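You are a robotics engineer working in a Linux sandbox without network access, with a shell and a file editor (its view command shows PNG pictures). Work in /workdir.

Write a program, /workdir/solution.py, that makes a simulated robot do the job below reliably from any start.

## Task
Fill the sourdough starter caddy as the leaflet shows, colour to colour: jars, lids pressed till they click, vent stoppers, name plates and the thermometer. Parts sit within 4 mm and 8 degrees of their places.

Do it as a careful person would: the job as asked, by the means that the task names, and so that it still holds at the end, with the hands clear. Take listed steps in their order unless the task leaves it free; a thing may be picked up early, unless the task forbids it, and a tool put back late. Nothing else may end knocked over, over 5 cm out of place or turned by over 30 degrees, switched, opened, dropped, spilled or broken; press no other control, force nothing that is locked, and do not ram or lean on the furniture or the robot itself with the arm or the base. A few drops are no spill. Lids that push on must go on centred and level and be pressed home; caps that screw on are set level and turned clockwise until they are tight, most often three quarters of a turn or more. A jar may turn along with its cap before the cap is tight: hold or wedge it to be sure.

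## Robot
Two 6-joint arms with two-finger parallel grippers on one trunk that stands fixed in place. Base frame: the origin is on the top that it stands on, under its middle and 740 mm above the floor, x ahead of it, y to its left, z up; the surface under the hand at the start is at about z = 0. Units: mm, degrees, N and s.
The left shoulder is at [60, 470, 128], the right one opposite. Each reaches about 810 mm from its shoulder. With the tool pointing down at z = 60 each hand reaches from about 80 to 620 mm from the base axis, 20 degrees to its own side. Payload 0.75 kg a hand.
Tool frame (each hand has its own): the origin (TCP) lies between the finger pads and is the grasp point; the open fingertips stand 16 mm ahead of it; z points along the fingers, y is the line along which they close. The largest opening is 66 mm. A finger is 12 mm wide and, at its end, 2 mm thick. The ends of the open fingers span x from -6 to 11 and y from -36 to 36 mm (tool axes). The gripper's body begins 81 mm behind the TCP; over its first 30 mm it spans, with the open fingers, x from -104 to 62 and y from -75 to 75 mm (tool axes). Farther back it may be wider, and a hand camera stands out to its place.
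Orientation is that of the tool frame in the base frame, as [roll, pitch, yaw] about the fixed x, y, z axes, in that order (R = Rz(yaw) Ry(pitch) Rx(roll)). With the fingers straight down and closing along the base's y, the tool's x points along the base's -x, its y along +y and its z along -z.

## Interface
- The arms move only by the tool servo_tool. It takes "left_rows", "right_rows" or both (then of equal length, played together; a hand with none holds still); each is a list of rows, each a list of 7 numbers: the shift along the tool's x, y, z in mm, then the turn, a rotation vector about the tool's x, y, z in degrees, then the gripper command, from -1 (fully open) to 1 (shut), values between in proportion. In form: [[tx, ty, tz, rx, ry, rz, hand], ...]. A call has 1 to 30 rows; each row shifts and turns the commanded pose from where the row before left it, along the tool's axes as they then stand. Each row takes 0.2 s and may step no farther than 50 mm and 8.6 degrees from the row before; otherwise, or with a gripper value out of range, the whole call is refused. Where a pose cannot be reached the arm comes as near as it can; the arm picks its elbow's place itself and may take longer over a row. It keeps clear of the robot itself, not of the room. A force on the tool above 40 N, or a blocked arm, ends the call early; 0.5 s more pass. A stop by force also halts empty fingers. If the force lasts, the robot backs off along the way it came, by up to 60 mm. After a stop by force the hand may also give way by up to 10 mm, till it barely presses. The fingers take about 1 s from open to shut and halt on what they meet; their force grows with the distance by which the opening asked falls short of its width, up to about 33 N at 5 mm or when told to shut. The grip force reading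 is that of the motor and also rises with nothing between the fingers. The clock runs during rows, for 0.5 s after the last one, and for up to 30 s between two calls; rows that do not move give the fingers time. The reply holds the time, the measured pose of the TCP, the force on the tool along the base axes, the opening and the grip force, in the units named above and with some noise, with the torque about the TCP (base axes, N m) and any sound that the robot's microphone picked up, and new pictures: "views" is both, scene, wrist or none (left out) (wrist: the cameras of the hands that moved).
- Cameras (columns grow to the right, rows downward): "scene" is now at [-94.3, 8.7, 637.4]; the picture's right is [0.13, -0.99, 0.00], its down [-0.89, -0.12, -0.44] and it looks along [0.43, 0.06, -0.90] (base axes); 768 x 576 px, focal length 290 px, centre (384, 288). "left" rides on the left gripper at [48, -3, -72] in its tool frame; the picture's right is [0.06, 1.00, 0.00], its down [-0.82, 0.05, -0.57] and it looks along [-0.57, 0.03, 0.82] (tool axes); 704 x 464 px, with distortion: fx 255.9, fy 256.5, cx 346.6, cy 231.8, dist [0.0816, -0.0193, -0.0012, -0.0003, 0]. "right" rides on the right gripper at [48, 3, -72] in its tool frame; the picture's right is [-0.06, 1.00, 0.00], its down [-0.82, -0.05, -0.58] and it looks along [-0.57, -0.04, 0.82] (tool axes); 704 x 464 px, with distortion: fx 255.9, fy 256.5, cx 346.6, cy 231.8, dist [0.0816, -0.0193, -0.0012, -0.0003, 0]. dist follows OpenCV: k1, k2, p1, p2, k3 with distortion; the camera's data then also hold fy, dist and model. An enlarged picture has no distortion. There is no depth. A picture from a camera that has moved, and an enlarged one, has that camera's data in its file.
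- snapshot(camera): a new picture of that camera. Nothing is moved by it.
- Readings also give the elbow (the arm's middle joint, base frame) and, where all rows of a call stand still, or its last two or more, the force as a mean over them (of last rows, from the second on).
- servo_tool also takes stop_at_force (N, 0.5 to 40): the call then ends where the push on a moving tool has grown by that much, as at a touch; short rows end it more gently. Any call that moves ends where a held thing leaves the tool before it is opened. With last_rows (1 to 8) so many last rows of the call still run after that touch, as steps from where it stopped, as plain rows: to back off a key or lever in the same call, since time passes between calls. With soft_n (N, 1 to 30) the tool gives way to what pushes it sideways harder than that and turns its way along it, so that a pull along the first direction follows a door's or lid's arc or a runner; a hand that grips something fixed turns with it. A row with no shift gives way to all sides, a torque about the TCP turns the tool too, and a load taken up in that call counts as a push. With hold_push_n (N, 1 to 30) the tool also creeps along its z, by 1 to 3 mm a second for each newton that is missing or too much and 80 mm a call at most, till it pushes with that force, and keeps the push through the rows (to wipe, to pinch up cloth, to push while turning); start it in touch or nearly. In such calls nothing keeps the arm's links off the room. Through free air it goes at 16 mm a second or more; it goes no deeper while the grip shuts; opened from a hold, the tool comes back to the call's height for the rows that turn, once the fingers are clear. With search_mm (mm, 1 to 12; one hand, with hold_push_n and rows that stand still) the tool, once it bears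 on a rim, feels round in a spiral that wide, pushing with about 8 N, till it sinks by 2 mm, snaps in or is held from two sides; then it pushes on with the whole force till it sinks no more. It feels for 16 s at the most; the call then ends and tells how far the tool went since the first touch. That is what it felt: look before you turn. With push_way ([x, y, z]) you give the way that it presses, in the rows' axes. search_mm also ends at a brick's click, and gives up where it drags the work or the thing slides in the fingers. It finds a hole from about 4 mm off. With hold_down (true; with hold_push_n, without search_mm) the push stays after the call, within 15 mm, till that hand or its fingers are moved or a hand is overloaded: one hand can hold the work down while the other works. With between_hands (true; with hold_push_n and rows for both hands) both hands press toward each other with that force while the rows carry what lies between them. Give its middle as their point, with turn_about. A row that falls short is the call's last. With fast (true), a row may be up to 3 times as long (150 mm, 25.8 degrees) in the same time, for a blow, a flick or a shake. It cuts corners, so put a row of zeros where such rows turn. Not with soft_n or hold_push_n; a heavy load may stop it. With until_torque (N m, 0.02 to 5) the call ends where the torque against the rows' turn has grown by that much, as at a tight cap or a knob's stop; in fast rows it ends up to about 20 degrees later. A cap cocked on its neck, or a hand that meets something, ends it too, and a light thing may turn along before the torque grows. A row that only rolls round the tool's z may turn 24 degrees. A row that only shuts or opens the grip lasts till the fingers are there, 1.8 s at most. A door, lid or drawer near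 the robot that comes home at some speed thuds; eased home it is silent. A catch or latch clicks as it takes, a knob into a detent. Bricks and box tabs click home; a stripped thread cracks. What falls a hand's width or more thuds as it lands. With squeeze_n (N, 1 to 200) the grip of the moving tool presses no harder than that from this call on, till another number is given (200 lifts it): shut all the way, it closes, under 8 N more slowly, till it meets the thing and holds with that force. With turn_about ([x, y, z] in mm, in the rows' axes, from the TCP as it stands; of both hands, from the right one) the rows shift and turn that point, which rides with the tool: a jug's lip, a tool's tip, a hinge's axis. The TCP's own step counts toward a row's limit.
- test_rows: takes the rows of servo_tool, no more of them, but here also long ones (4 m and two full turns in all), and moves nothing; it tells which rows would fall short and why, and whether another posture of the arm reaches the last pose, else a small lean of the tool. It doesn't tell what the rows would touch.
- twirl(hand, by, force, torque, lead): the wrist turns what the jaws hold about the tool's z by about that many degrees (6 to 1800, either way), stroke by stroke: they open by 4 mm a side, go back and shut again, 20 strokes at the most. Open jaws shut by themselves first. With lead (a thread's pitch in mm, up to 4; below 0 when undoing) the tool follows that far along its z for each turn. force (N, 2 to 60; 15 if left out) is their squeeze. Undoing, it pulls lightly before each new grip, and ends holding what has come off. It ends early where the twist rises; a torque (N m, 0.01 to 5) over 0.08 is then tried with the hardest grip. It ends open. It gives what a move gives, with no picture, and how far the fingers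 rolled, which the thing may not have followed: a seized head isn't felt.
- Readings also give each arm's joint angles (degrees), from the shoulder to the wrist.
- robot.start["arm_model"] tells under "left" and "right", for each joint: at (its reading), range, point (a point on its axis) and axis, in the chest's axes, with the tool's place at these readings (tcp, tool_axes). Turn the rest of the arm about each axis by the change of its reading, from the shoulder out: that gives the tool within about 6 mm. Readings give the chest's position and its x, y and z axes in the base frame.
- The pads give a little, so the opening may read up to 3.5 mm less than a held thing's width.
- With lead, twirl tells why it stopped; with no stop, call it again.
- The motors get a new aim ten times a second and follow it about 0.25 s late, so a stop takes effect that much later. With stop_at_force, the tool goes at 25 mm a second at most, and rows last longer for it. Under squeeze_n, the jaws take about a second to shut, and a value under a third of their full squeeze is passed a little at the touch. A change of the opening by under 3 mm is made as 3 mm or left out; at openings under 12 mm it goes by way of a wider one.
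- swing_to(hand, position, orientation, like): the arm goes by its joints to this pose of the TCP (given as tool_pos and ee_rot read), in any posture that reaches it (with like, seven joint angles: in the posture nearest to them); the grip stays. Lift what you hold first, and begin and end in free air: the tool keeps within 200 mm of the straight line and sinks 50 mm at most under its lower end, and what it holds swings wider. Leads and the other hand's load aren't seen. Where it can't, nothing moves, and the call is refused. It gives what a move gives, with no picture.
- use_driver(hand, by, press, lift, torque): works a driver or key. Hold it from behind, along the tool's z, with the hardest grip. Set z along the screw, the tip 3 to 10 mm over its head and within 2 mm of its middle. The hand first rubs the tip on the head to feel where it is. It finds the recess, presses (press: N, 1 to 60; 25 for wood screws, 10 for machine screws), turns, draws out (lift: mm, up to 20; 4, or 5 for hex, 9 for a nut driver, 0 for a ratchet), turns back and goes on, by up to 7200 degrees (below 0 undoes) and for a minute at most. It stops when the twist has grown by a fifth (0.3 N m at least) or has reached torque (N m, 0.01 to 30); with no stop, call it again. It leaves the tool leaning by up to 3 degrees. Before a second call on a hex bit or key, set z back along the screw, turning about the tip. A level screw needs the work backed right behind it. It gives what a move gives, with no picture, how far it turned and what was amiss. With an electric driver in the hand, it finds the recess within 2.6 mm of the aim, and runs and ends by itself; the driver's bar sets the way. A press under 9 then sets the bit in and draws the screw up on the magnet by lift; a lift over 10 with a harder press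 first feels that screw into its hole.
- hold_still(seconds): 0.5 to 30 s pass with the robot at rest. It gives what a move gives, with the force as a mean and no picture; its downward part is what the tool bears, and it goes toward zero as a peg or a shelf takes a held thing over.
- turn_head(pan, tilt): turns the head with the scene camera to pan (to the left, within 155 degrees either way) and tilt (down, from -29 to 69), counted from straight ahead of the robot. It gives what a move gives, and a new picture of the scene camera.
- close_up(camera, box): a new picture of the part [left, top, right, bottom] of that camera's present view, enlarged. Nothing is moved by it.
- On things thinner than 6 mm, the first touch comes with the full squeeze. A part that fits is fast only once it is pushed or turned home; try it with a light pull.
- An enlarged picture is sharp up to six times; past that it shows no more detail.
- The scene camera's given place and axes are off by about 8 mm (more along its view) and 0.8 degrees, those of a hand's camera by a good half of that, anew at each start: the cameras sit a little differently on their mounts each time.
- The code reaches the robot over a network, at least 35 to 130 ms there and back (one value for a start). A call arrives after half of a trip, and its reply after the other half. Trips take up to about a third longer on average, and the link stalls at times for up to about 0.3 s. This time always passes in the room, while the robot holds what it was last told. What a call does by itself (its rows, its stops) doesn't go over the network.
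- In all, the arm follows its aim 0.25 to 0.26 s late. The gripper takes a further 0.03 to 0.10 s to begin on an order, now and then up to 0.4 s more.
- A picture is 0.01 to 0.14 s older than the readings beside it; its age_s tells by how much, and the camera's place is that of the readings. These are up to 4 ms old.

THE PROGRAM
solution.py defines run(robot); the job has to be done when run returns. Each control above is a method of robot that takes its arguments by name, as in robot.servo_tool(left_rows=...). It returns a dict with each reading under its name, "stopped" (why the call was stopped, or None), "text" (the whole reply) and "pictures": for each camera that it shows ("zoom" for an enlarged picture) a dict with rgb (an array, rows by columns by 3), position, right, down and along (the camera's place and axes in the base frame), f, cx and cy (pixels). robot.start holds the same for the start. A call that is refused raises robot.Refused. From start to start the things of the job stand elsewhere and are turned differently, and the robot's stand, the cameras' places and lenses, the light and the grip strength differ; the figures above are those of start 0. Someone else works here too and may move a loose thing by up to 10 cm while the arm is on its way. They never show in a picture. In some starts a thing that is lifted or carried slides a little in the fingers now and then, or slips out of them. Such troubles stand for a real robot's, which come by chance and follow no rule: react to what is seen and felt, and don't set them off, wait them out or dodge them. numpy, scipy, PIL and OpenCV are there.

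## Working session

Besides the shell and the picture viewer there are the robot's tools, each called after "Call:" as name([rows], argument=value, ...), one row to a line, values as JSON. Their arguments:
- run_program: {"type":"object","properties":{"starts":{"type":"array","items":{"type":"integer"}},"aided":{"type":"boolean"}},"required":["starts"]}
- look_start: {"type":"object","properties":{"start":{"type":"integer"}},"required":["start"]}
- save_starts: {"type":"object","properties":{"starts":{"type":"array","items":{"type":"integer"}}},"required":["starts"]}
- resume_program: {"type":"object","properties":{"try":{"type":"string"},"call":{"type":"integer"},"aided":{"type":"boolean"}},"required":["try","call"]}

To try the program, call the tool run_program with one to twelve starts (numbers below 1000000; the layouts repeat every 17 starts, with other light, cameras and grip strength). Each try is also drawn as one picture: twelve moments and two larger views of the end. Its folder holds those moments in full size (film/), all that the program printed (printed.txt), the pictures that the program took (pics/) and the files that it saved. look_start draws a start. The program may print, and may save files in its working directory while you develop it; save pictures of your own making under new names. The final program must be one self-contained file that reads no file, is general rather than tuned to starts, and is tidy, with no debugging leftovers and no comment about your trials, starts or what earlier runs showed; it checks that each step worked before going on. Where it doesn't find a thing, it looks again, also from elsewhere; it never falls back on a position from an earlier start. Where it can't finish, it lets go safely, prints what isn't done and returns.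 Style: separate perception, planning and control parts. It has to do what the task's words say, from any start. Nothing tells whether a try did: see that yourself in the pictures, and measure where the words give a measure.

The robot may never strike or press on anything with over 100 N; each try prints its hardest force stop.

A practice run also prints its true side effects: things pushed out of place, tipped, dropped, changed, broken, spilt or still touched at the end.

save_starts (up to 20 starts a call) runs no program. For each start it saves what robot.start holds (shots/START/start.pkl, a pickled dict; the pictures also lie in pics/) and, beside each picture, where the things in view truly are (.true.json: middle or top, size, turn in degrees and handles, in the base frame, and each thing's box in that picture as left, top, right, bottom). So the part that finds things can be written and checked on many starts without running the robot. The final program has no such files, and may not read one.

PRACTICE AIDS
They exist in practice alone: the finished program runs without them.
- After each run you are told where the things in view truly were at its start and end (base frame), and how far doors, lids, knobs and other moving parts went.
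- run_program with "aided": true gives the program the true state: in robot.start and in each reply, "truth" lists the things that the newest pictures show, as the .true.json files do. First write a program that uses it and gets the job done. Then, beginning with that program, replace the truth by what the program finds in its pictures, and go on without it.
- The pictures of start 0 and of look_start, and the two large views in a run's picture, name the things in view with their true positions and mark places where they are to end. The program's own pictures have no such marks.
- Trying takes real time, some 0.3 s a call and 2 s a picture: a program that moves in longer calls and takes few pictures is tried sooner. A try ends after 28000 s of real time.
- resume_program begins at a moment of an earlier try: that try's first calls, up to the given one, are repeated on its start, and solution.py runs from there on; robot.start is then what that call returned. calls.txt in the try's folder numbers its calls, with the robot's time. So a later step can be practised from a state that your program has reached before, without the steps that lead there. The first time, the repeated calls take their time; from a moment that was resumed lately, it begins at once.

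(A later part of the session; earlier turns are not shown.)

View /workdir/v/sc0.png

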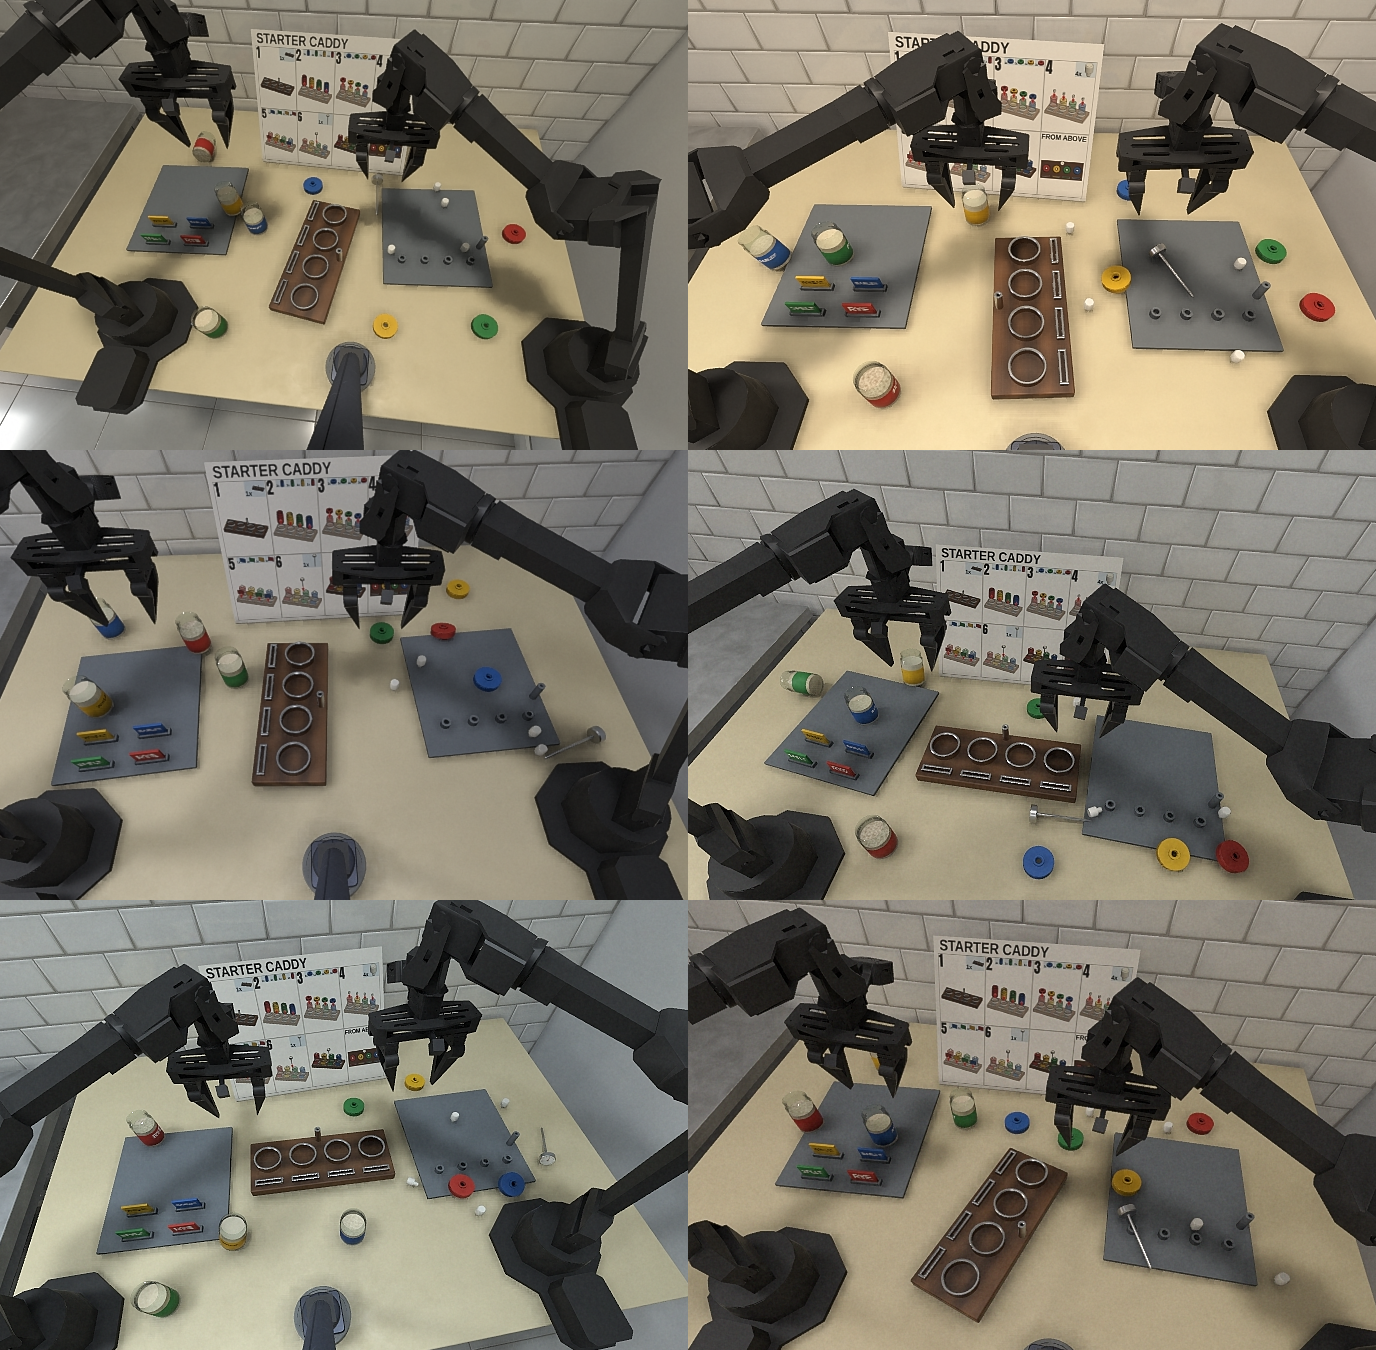

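View /workdir/v/sc1.png

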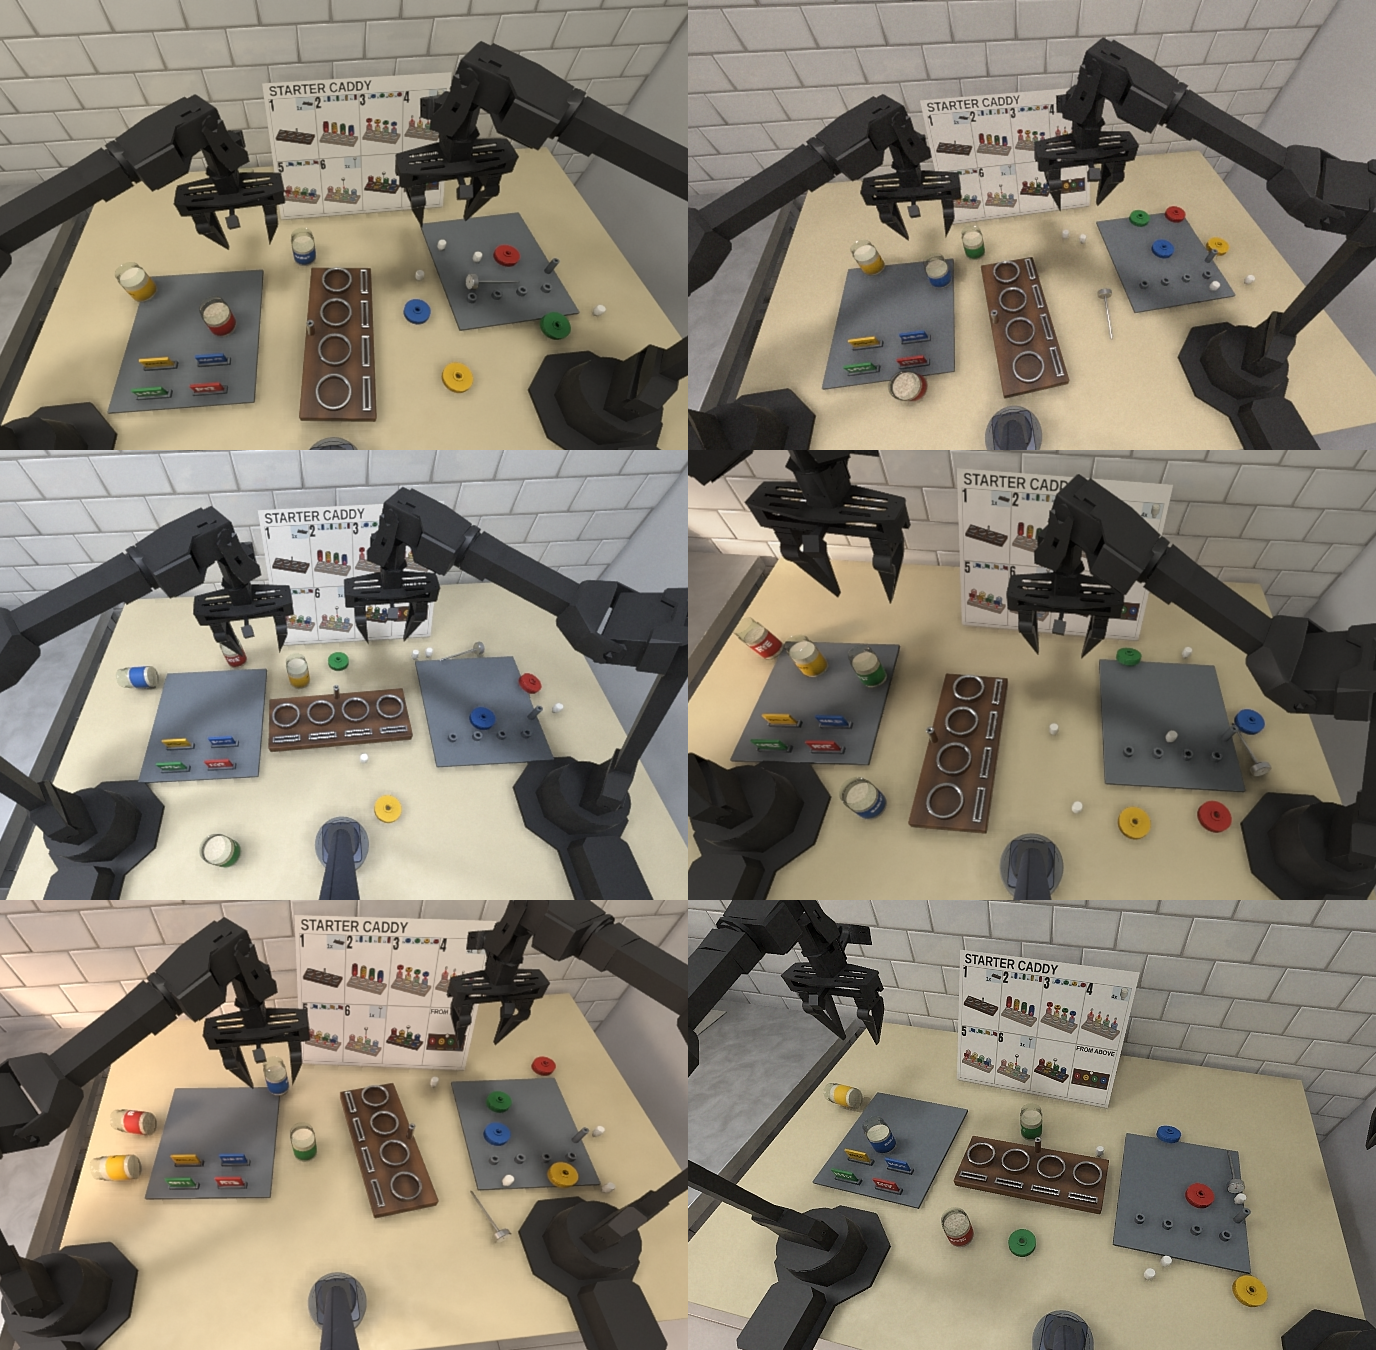

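View /workdir/v/sc2.png

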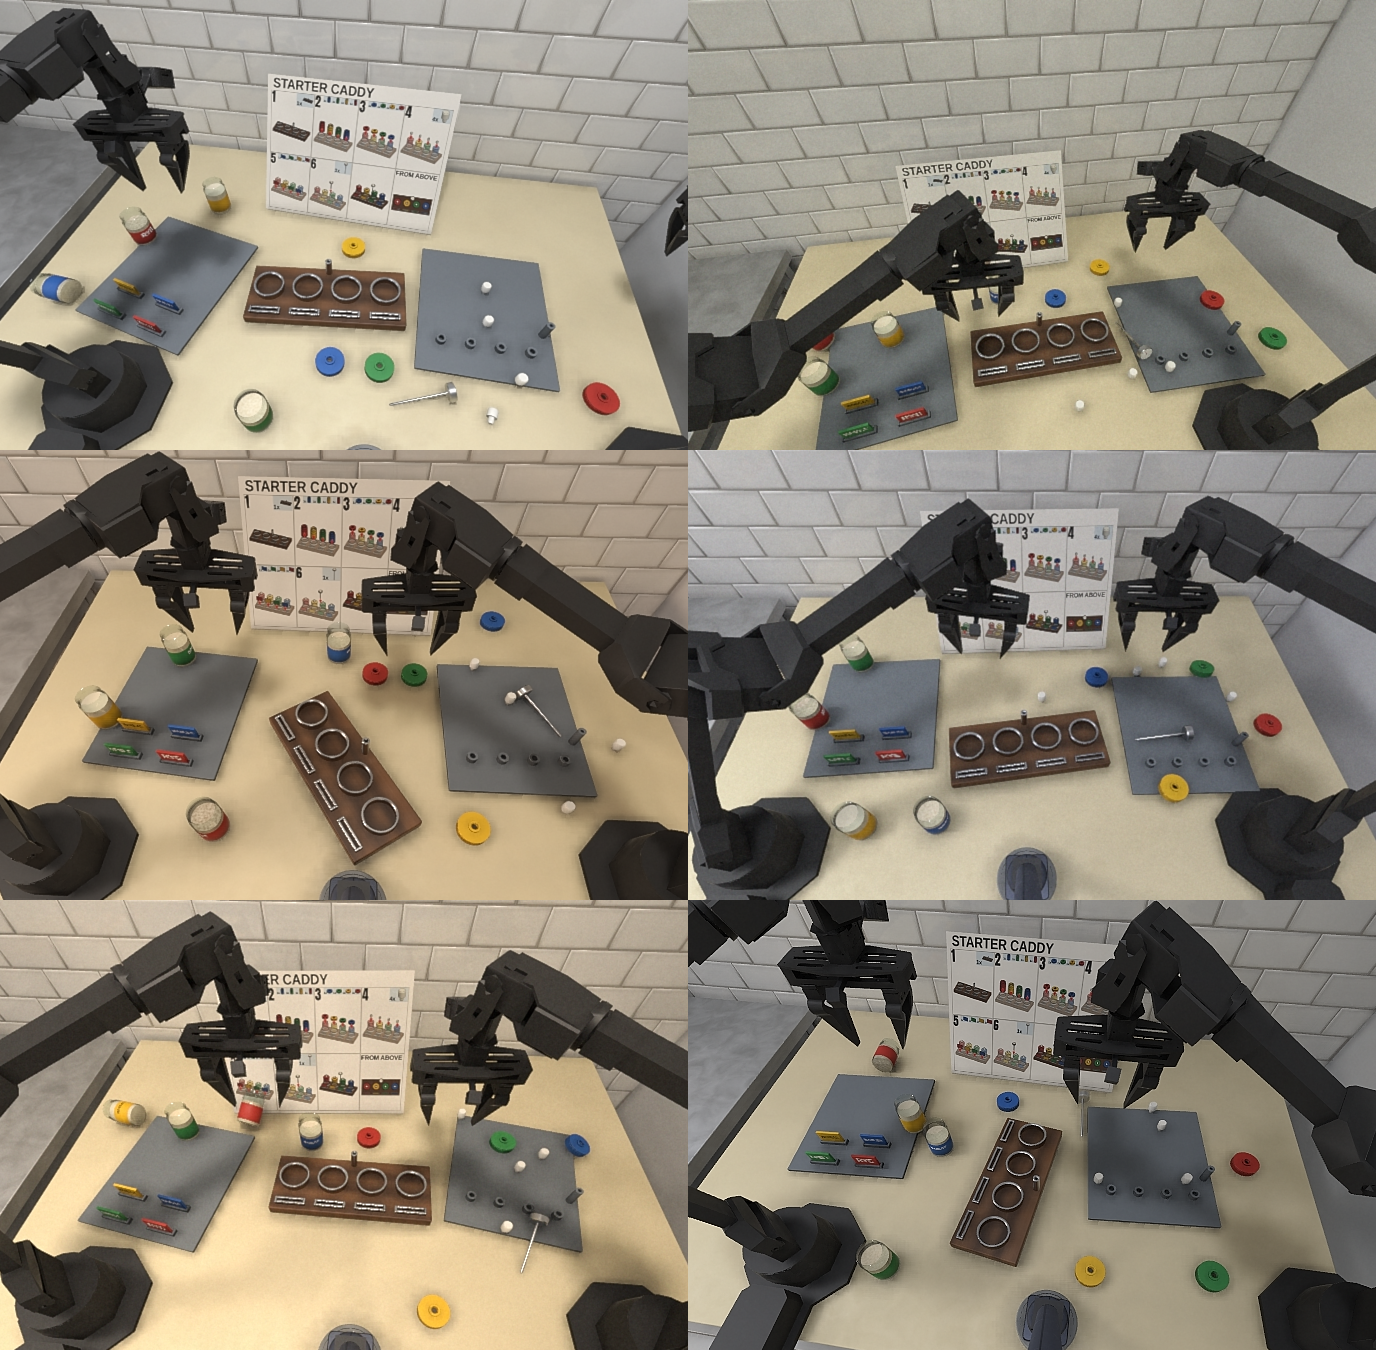

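```bash
cd /workdir && python3 -c "
import json
for s in range(6,20):
    T={}
    for c in ['scene','left','right']:
        for t in json.load(open(f'shots/{s}/pics/000_{c}.true.json'))['things']:
            T[(t['name'],tuple(t['centre']))]=t
    print('---',s)
    print('; '.join('%s %s y%d t%d'%(T[k]['name'].replace('starter ','').replace('vent ','').replace('dial ',''),[int(v) for v in T[k]['centre']],T[k]['yaw'],T[k]['tilt']) for k in sorted(T) if 'plate' not in k[0] or 'rye' in k[0]))
"; python3 -c "import mujoco; print(mujoco.__version__)"
```

```text
--- 6
barley jar [460, 27, 39] y-100 t0; thermometer [332, -381, 20] y-179 t82; red jar lid [403, -434, 19] y59 t0; rye name plate [158, 211, 28] y-92 t0; rye jar [292, 199, 49] y-169 t0; spelt jar [689, 163, 39] y-61 t0; caddy [244, -34, 32] y-7 t0; stopper [242, -571, 13] y-40 t0; stopper [370, -224, 13] y-72 t0; stopper [400, -361, 23] y-161 t0; stopper [443, -291, 23] y-126 t0; wheat jar [393, 376, 49] y-129 t0; yellow jar lid [137, -244, 9] y-21 t0
--- 7
barley jar [377, 129, 49] y-178 t0; thermometer [222, -247, 10] y83 t82; red jar lid [504, -534, 19] y-45 t0; rye name plate [171, 184, 28] y-91 t0; rye jar [116, 184, 43] y92 t13; spelt jar [461, 42, 39] y40 t0; caddy [241, -46, 32] y4 t0; stopper [249, -518, 23] y-46 t0; stopper [259, -622, 13] y48 t0; stopper [453, -247, 13] y3 t0; stopper [476, -205, 13] y-41 t0; wheat jar [441, 293, 49] y24 t0; yellow jar lid [379, -606, 9] y61 t0
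--- 8
barley jar [432, 494, 26] y-179 t90; thermometer [466, -336, 15] y15 t88; red jar lid [360, -486, 16] y-26 t16; rye name plate [180, 255, 28] y-90 t0; rye jar [492, 257, 39] y-86 t0; spelt jar [1, 224, 39] y52 t0; caddy [287, -6, 32] y-88 t0; stopper [180, -57, 13] y-122 t0; stopper [283, -524, 13] y40 t0; stopper [470, -216, 13] y7 t0; stopper [475, -253, 13] y-126 t0; wheat jar [414, 88, 39] y0 t0; yellow jar lid [69, -97, 9] y-147 t0
--- 9
barley jar [92, 291, 39] y-13 t0; thermometer [256, -410, 10] y-80 t82; red jar lid [110, -321, 9] y178 t0; rye name plate [189, 398, 28] y-88 t0; rye jar [428, 613, 44] y-49 t14; spelt jar [366, 359, 49] y-116 t0; caddy [218, 143, 32] y-1 t0; stopper [107, -75, 13] y150 t0; stopper [258, -256, 23] y42 t0; stopper [264, -29, 13] y-138 t0; stopper [487, -325, 13] y-9 t0; wheat jar [383, 490, 49] y-106 t0; yellow jar lid [89, -176, 9] y-142 t0
--- 10
barley jar [519, 95, 49] y7 t0; thermometer [144, -313, 10] y-75 t82; red jar lid [527, -578, 9] y-26 t0; rye name plate [258, 196, 28] y-95 t0; rye jar [439, 421, 26] y-14 t90; spelt jar [333, 41, 39] y111 t0; caddy [327, -136, 32] y-173 t0; stopper [171, -576, 13] y-175 t0; stopper [204, -371, 23] y-156 t0; stopper [310, -618, 13] y13 t0; stopper [494, -285, 13] y33 t0; wheat jar [320, 436, 26] y-2 t90; yellow jar lid [210, -494, 19] y-36 t0
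--- 11
barley jar [332, 489, 49] y-4 t0; thermometer [440, -301, 20] y-89 t82; red jar lid [354, -231, 19] y-52 t0; rye name plate [221, 426, 28] y-92 t0; rye jar [157, 238, 39] y-72 t0; spelt jar [459, 162, 39] y-149 t0; caddy [335, 130, 32] y-90 t0; stopper [157, -137, 13] y-95 t0; stopper [189, -166, 13] y180 t0; stopper [358, -309, 23] y177 t0; stopper [427, -9, 13] y-23 t0; wheat jar [454, 664, 26] y174 t90; yellow jar lid [170, -320, 9] y-164 t0
--- 12
barley jar [246, 689, 26] y175 t90; thermometer [150, -82, 10] y31 t82; red jar lid [205, -394, 9] y-13 t0; rye name plate [195, 453, 28] y-103 t0; rye jar [422, 584, 49] y-19 t0; spelt jar [70, 195, 39] y116 t0; caddy [330, 126, 32] y-84 t0; stopper [139, -202, 9] y-105 t90; stopper [208, -251, 23] y-9 t0; stopper [319, -199, 23] y159 t0; stopper [401, -199, 23] y164 t0; wheat jar [564, 454, 39] y122 t0; yellow jar lid [480, 94, 9] y109 t0
--- 13
barley jar [498, -36, 39] y-134 t0; thermometer [310, -321, 15] y-75 t77; red jar lid [378, -568, 19] y126 t0; rye name plate [209, 163, 28] y-84 t0; rye jar [430, 392, 44] y-163 t16; spelt jar [315, 350, 49] y-172 t0; caddy [323, -118, 32] y-90 t0; stopper [174, -160, 13] y159 t0; stopper [217, -371, 23] y-175 t0; stopper [221, -290, 13] y45 t0; stopper [406, -325, 23] y-177 t0; wheat jar [407, 224, 49] y-158 t0; yellow jar lid [553, -328, 9] y124 t0
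--- 14
barley jar [527, 50, 39] y-6 t0; thermometer [374, -356, 20] y123 t82; red jar lid [473, -31, 9] y-22 t0; rye name plate [239, 337, 28] y-96 t0; rye jar [121, 241, 39] y-118 t0; spelt jar [496, 390, 49] y9 t0; caddy [238, 33, 32] y-147 t0; stopper [178, -363, 13] y126 t0; stopper [309, -488, 13] y-98 t0; stopper [403, -300, 23] y-174 t0; stopper [492, -240, 23] y-49 t0; wheat jar [328, 497, 49] y95 t0; yellow jar lid [137, -199, 9] y137 t0
--- 15
barley jar [111, 170, 39] y-21 t0; thermometer [281, -299, 20] y5 t82; red jar lid [313, -550, 9] y-74 t0; rye name plate [240, 271, 28] y-87 t0; rye jar [338, 453, 49] y25 t0; spelt jar [499, 390, 49] y136 t0; caddy [263, -7, 32] y-83 t0; stopper [386, -485, 13] y79 t0; stopper [392, -42, 13] y-41 t0; stopper [467, -278, 13] y49 t0; stopper [494, -347, 13] y155 t0; wheat jar [104, 308, 39] y66 t0; yellow jar lid [163, -295, 19] y-63 t0
--- 16
barley jar [454, 118, 39] y-81 t0; thermometer [224, -327, 15] y71 t77; red jar lid [474, -12, 9] y-175 t0; rye name plate [204, 384, 28] y-101 t0; rye jar [516, 267, 42] y149 t55; spelt jar [455, 412, 49] y143 t0; caddy [326, 18, 32] y-91 t0; stopper [252, -283, 23] y-46 t0; stopper [399, -336, 23] y-33 t0; stopper [438, -393, 23] y71 t0; stopper [547, -228, 23] y-123 t0; wheat jar [497, 578, 26] y-12 t90; yellow jar lid [89, -139, 9] y132 t0
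--- 17
barley jar [342, 283, 39] y-76 t0; thermometer [476, -26, 10] y94 t82; red jar lid [388, -387, 9] y0 t0; rye name plate [268, 423, 28] y-87 t0; rye jar [600, 504, 26] y94 t90; spelt jar [59, 311, 39] y176 t0; caddy [263, 107, 32] y171 t0; stopper [294, -71, 23] y-34 t0; stopper [319, -251, 23] y-108 t0; stopper [456, -206, 23] y-24 t0; stopper [510, -187, 23] y43 t0; wheat jar [391, 358, 49] y179 t0; yellow jar lid [103, -68, 9] y124 t0
--- 18
thermometer [359, -258, 20] y120 t82; green jar lid [426, -469, 9] y162 t0; red jar lid [296, -515, 9] y166 t0; rye name plate [258, 317, 28] y-90 t0; rye jar [117, 248, 39] y15 t0; spelt jar [387, 395, 49] y33 t0; caddy [275, 15, 32] y3 t0; stopper [189, -337, 13] y167 t0; stopper [285, -92, 13] y50 t0; stopper [378, -386, 23] y-114 t0; stopper [470, -63, 13] y178 t0; wheat jar [509, 135, 39] y36 t0; yellow jar lid [345, -147, 15] y164 t14
--- 19
barley jar [549, 484, 39] y145 t0; thermometer [197, -467, 10] y21 t82; red jar lid [497, -269, 18] y-155 t22; rye name plate [212, 332, 28] y-85 t0; rye jar [486, 277, 49] y-176 t0; spelt jar [397, 192, 39] y171 t0; caddy [310, 67, 32] y177 t0; stopper [188, -399, 13] y175 t0; stopper [223, -393, 23] y154 t0; stopper [353, -141, 13] y59 t0; stopper [404, -203, 23] y-120 t0; wheat jar [334, 457, 49] y-9 t0; yellow jar lid [637, -335, 9] y3 t0
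3.10.0
```

Call:
look_start(start=11)

```text
clock: 0.0
left_tool_pos: [379.2, 457.7, 281.8]
left_ee_rot: [180.0, -0.5, 179.9]
left_contact_force: [-0.7, 0.0, 0.0]
left_torque: [0.02, -0.03, -0.01]
left_width: 65.9
left_finger_force: 0.1
left_joint angles: [2.2, -6.5, 0.0, 87.1, 0.1, 99.9, 2.1]
left_elbow: [84.9, 468.9, 433.0]
right_tool_pos: [395.5, -470.3, 204.5]
right_ee_rot: [-179.9, -0.6, -179.9]
right_contact_force: [-0.4, 0.2, -1.1]
right_torque: [0.02, -0.02, 0.0]
right_width: 65.9
right_finger_force: 0.0
right_joint angles: [0.0, -3.9, 0.0, 99.1, -0.1, 85.5, -0.2]
right_elbow: [99.0, -469.9, 431.0]
chest position: [-0.2, -0.1, 127.8]
chest axes: [[1.0, 0.0, 0.0], [0.0, 1.0, 0.0], [0.0, 0.0, 1.0]]
head pan, tilt: [13.0, 57.1]
pictures: runs/002_start11/pics/000_scene.png, runs/002_start11/pics/000_right.png, runs/002_start11/pics/000_left.png
```

```bash
cd /workdir && cat > solution.py <<'EOF'
import numpy as np, time, os, sys
def proj(p, X):
    d=np.array(X,float)-p['position']
    z=d@p['along']
    return np.array([p['cx']+p['f']*(d@p['right'])/z, p['cy']+p['f']*(d@p['down'])/z])
def run(robot):
    st=robot.start
    print(os.getcwd(), sys.version, os.cpu_count())
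    print(st['text']); print(st.keys()); print(st.get('truth'))
    p=st['pictures']['scene']
    def cu(c,w):
        t=time.time()
        r=robot.close_up(camera='scene', box=[int(c[0]-w/2),int(c[1]-w*3/8),int(c[0]+w/2),int(c[1]+w*3/8)])
        z=r['pictures']['zoom']
        print(time.time()-t, r.get('clock'), {k:(v if k!='rgb' else v.shape) for k,v in z.items()}, list(r.keys()))
        print(r['text'][:300])
    cu((400,128),240)
    cu((432,170),96)
    cu((360,160),120)
    cu((360,100),120)
    cu((432,110),120)
    cu(proj(p,[335,130,32]),176)
    cu(proj(p,[280,470,32]),128)
    cu(proj(p,[454,664,26]),80)
    cu(proj(p,[157,238,39]),80)
    cu(proj(p,[380,-280,20]),128)
    cu(proj(p,[170,-150,13]),80)
EOF
```

```text
(no output)
```

Call:
run_program(starts=[11], aided=true)

```text
start 11: the program ran to its end; ended at 2 s after 11 calls; force stops 0; side effects: none; picture: runs/003_start11/film.png
truly, at the start (base frame, mm): starter caddy middle [335.0, 130.0, 32.0], turned -90.0 degrees; rye starter jar middle [157.0, 238.0, 39.0], turned -72.0 degrees; vent stopper middle [427.0, -9.0, 13.0], turned -23.0 degrees; rye name plate middle [221.0, 426.0, 28.0], turned -92.0 degrees; wheat starter jar middle [454.0, 664.0, 26.0], turned 174.0 degrees; vent stopper middle [157.0, -137.0, 13.0], turned -95.0 degrees; wheat name plate middle [279.0, 524.0, 28.0], turned -92.0 degrees; spelt starter jar middle [459.0, 162.0, 39.0], turned -149.0 degrees; vent stopper middle [189.0, -166.0, 13.0], turned 180.0 degrees; spelt name plate middle [224.0, 526.0, 28.0], turned -92.0 degrees; barley starter jar middle [332.0, 489.0, 49.0], turned -4.0 degrees; vent stopper middle [358.0, -309.0, 23.0], turned 177.0 degrees; barley name plate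 middle [276.0, 424.0, 28.0], turned -92.0 degrees; dial thermometer middle [440.0, -301.0, 20.0], turned -89.0 degrees; red jar lid middle [354.0, -231.0, 19.0], turned -52.0 degrees; yellow jar lid middle [170.0, -320.0, 9.0], turned -164.0 degrees
truly, at the end (base frame, mm): starter caddy middle [335.0, 130.0, 32.0], turned -90.0 degrees; rye starter jar middle [157.0, 238.0, 39.0], turned -72.0 degrees; vent stopper middle [427.0, -9.0, 13.0], turned -23.0 degrees; rye name plate middle [221.0, 426.0, 28.0], turned -92.0 degrees; wheat starter jar middle [454.0, 664.0, 26.0], turned 174.0 degrees; vent stopper middle [157.0, -137.0, 13.0], turned -95.0 degrees; wheat name plate middle [279.0, 524.0, 28.0], turned -92.0 degrees; spelt starter jar middle [459.0, 162.0, 39.0], turned -149.0 degrees; vent stopper middle [189.0, -166.0, 13.0], turned 180.0 degrees; spelt name plate middle [224.0, 526.0, 28.0], turned -92.0 degrees; barley starter jar middle [332.0, 489.0, 49.0], turned -4.0 degrees; vent stopper middle [358.0, -309.0, 23.0], turned 177.0 degrees; barley name plate middle [276.0, 424.0, 28.0], turned -92.0 degrees; dial thermometer middle [440.0, -301.0, 20.0], turned -89.0 degrees; red jar lid middle [354.0, -231.0, 19.0], turned -52.0 degrees; yellow jar lid middle [170.0, -320.0, 9.0], turned -164.0 degrees
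 its own
0.8108410835266113 None {'position': array([-86.3,  17. , 646.2]), 'right': array([ 0.2247, -0.9744,  0.    ]), 'down': array([-0.8178, -0.1886, -0.5437]), 'along': array([ 0.5298,  0.1222, -0.8392]), 'f': 1499.8, 'cx': 418.9, 'cy': 353.5, 'age_s': 0.037, 'rgb': (576, 768, 3)} ['stopped', 'text', '4.36 times; it has an f, cx and cy of its own', 'truth', 'pictures']
4.36 times; it has an f, cx and cy of its own
0.8827261924743652 None {'position': array([-86.3,  17. , 646.2]), 'right': array([ 0.2247, -0.9744,  0.    ]), 'down': array([-0.8178, -0.1886, -0.5437]), 'along': array([ 0.5298,  0.1222, -0.8392]), 'f': 2062.2, 'cx': 1356.0, 'cy': 426.0, 'age_s': 0.021, 'rgb': (576, 768, 3)} ['stopped', 'text', '6.00 times; it has an f, cx and cy of its own', 'truth', 'pictures']
6.00 times; it has an f, cx and cy of its own
0.8930890560150146 None {'position': array([-86.3,  17. , 646.2]), 'right': array([ 0.2247, -0.9744,  0.    ]), 'down': array([-0.8178, -0.1886, -0.5437]), 'along': array([ 0.5298,  0.1222, -0.8392]), 'f': 3299.5, 'cx': 2284.8, 'cy': 1132.8, 'age_s': 0.038, 'rgb': (576, 768, 3)} ['stopped', 'text', '9.60 times; it has an f, cx and cy of its own', 'truth', 'pictures']
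9.60 times; it has an f, cx and cy of its own
0.8105871677398682 None {'position': array([-86.3,  17. , 646.2]), 'right': array([ 0.2247, -0.9744,  0.    ]), 'down': array([-0.8178, -0.1886, -0.5437]), 'along': array([ 0.5298,  0.1222, -0.8392]), 'f': 3299.5, 'cx': 1180.8, 'cy': -153.6, 'age_s': 0.022, 'rgb': (576, 768, 3)} ['stopped', 'text', '9.60 times; it has an f, cx and cy of its own', 'truth', 'pictures']
9.60 times; it has an f, cx and cy of its own
0.6987740993499756 None {'position': array([-86.3,  17. , 646.2]), 'right': array([ 0.2247, -0.9744,  0.    ]), 'down': array([-0.8178, -0.1886, -0.5437]), 'along': array([ 0.5298,  0.1222, -0.8392]), 'f': 2062.2, 'cx': -720.0, 'cy': 246.0, 'age_s': 0.04, 'rgb': (576, 768, 3)} ['stopped', 'text', '6.00 times; it has an f, cx and cy of its own', 'truth', 'pictures']
6.00 times; it has an f, cx and cy of its own
0.7482423782348633 None {'position': array([-86.3,  17. , 646.2]), 'right': array([ 0.2247, -0.9744,  0.    ]), 'down': array([-0.8178, -0.1886, -0.5437]), 'along': array([ 0.5298,  0.1222, -0.8392]), 'f': 3299.5, 'cx': -739.2, 'cy': -556.8, 'age_s': 0.024, 'rgb': (576, 768, 3)} ['stopped', 'text', '9.60 times; it has an f, cx and cy of its own', 'truth', 'pictures']
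9.60 times; it has an f, cx and cy of its own
```

```bash
cd /workdir; ls -R runs/003_start11 | head -60; head -c 1200 runs/003_start11/printed.txt; cat runs/003_start11/calls.txt
```

```text
runs/003_start11:
calls.txt
film
film.png
pics
printed.txt
solution.py

runs/003_start11/film:
00_0s.png
01_0s.png
02_0s.png
03_0s.png
04_0s.png
05_0s.png
06_2s.png
07_2s.png
08_2s.png
09_2s.png
10_2s.png
11_2s.png

runs/003_start11/pics:
000_left.json
000_left.png
000_right.json
000_right.png
000_scene.json
000_scene.png
001_zoom.json
001_zoom.png
002_zoom.json
002_zoom.png
003_zoom.json
003_zoom.png
004_zoom.json
004_zoom.png
005_zoom.json
005_zoom.png
006_zoom.json
006_zoom.png
007_zoom.json
007_zoom.png
008_zoom.json
008_zoom.png
009_zoom.json
009_zoom.png
010_zoom.json
010_zoom.png
011_zoom.json
011_zoom.png
/workdir/runs/003_start11 3.13.15 (main, Aug  5 2026, 12:25:43) [GCC 15.3.0] 2
clock: 0.0
left_tool_pos: [379.2, 457.7, 281.8]
left_ee_rot: [180.0, -0.5, 179.9]
left_contact_force: [-0.7, 0.0, 0.0]
left_torque: [0.02, -0.03, -0.01]
left_width: 65.9
left_finger_force: 0.1
left_joint angles: [2.2, -6.5, 0.0, 87.1, 0.1, 99.9, 2.1]
left_elbow: [84.9, 468.9, 433.0]
right_tool_pos: [395.5, -470.3, 204.5]
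right_ee_rot: [-179.9, -0.6, -179.9]
right_contact_force: [-0.4, 0.2, -1.1]
right_torque: [0.02, -0.02, 0.0]
right_width: 65.9
right_finger_force: 0.0
right_joint angles: [0.0, -3.9, 0.0, 99.1, -0.1, 85.5, -0.2]
right_elbow: [99.0, -469.9, 431.0]
chest position: [-0.2, -0.1, 127.8]
chest axes: [[1.0, 0.0, 0.0], [0.0, 1.0, 0.0], [0.0, 0.0, 1.0]]
head pan, tilt: [13.0, 57.1]
dict_keys(['stopped', 'text', 'clock', 'left_tool_pos', 'left_ee_rot', 'left_contact_force', 'left_torque', 'left_width', 'left_finger_force', 'left_joint angles', 'left_elbow', 'right_tool_pos', 'right_ee_rot', 'right_contact_force', 'right_torque', 'right_width', 'right_finger_force', 'right_joint angles', 'right_elbow', 'chest position', 'chest axes', 'head pan, tilt', 'truth', 'pictures', 'arm_model'])
[{'name': 's1 0.1 s close_up
2 0.2 s close_up
3 0.4 s close_up
4 0.5 s close_up
5 0.7 s close_up
6 0.8 s close_up
7 1.0 s close_up
8 1.1 s close_up
9 1.3 s close_up
10 1.4 s close_up
11 1.6 s close_up
```

View /workdir/runs/002_start11/pics/000_scene.png

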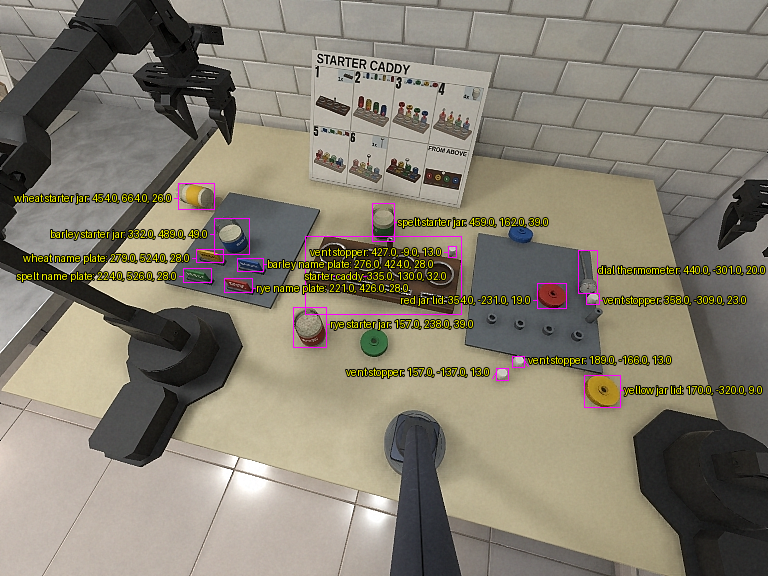

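View /workdir/runs/003_start11/film.png

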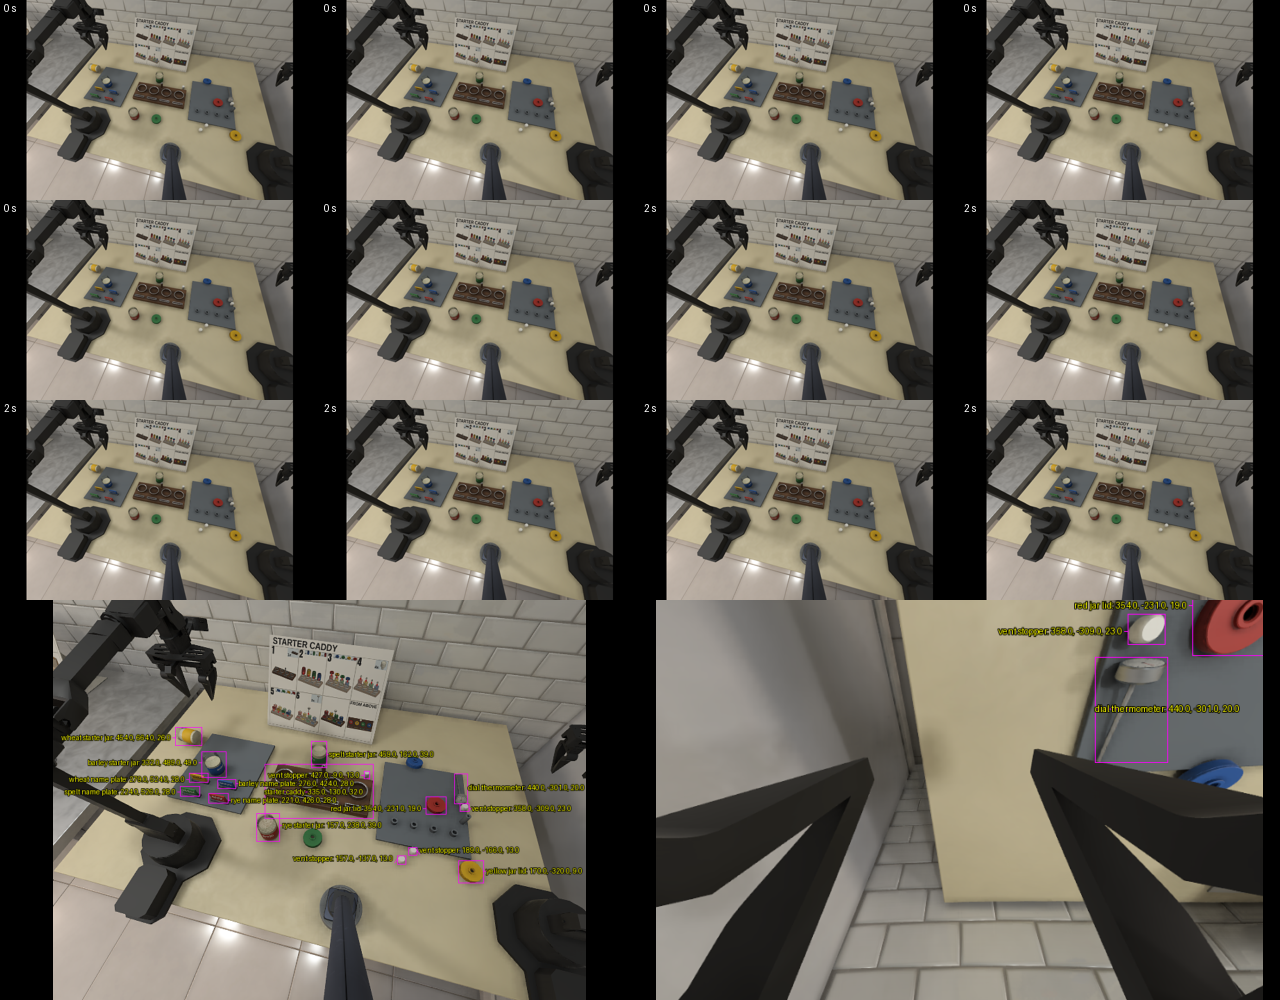

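```bash
cd /workdir && cat > mont.py <<'EOF'
#!/usr/bin/env python3
"""mont.py out cols scale files..."""
import sys, cv2, numpy as np, os
def mont(out, cols, scale, files, label=True):
    ims=[]
    for f in files:
        im=cv2.imread(f) if isinstance(f,str) else f
        if im is None: continue
        if scale!=1: im=cv2.resize(im,None,fx=scale,fy=scale,interpolation=cv2.INTER_AREA)
        if label and isinstance(f,str):
            cv2.putText(im,os.path.basename(f)[:-4],(3,14),0,0.5,(0,0,0),3); cv2.putText(im,os.path.basename(f)[:-4],(3,14),0,0.5,(0,255,255),1)
        ims.append(im)
    h=max(i.shape[0] for i in ims); w=max(i.shape[1] for i in ims)
    rows=(len(ims)+cols-1)//cols
    M=np.zeros((rows*h,cols*w,3),np.uint8)
    for k,i in enumerate(ims):
        M[k//cols*h:k//cols*h+i.shape[0],k%cols*w:k%cols*w+i.shape[1]]=i
    cv2.imwrite(out,M)
if __name__=='__main__':
    mont(sys.argv[1],int(sys.argv[2]),float(sys.argv[3]),sys.argv[4:])
EOF
chmod +x mont.py; P=runs/003_start11/pics; ./mont.py v/a.png 2 1 $P/00[1-6]_zoom.png;  ./mont.py v/b.png 2 1 $P/00[7-9]_zoom.png $P/01[01]_zoom.png
```

```text
(no output)
```

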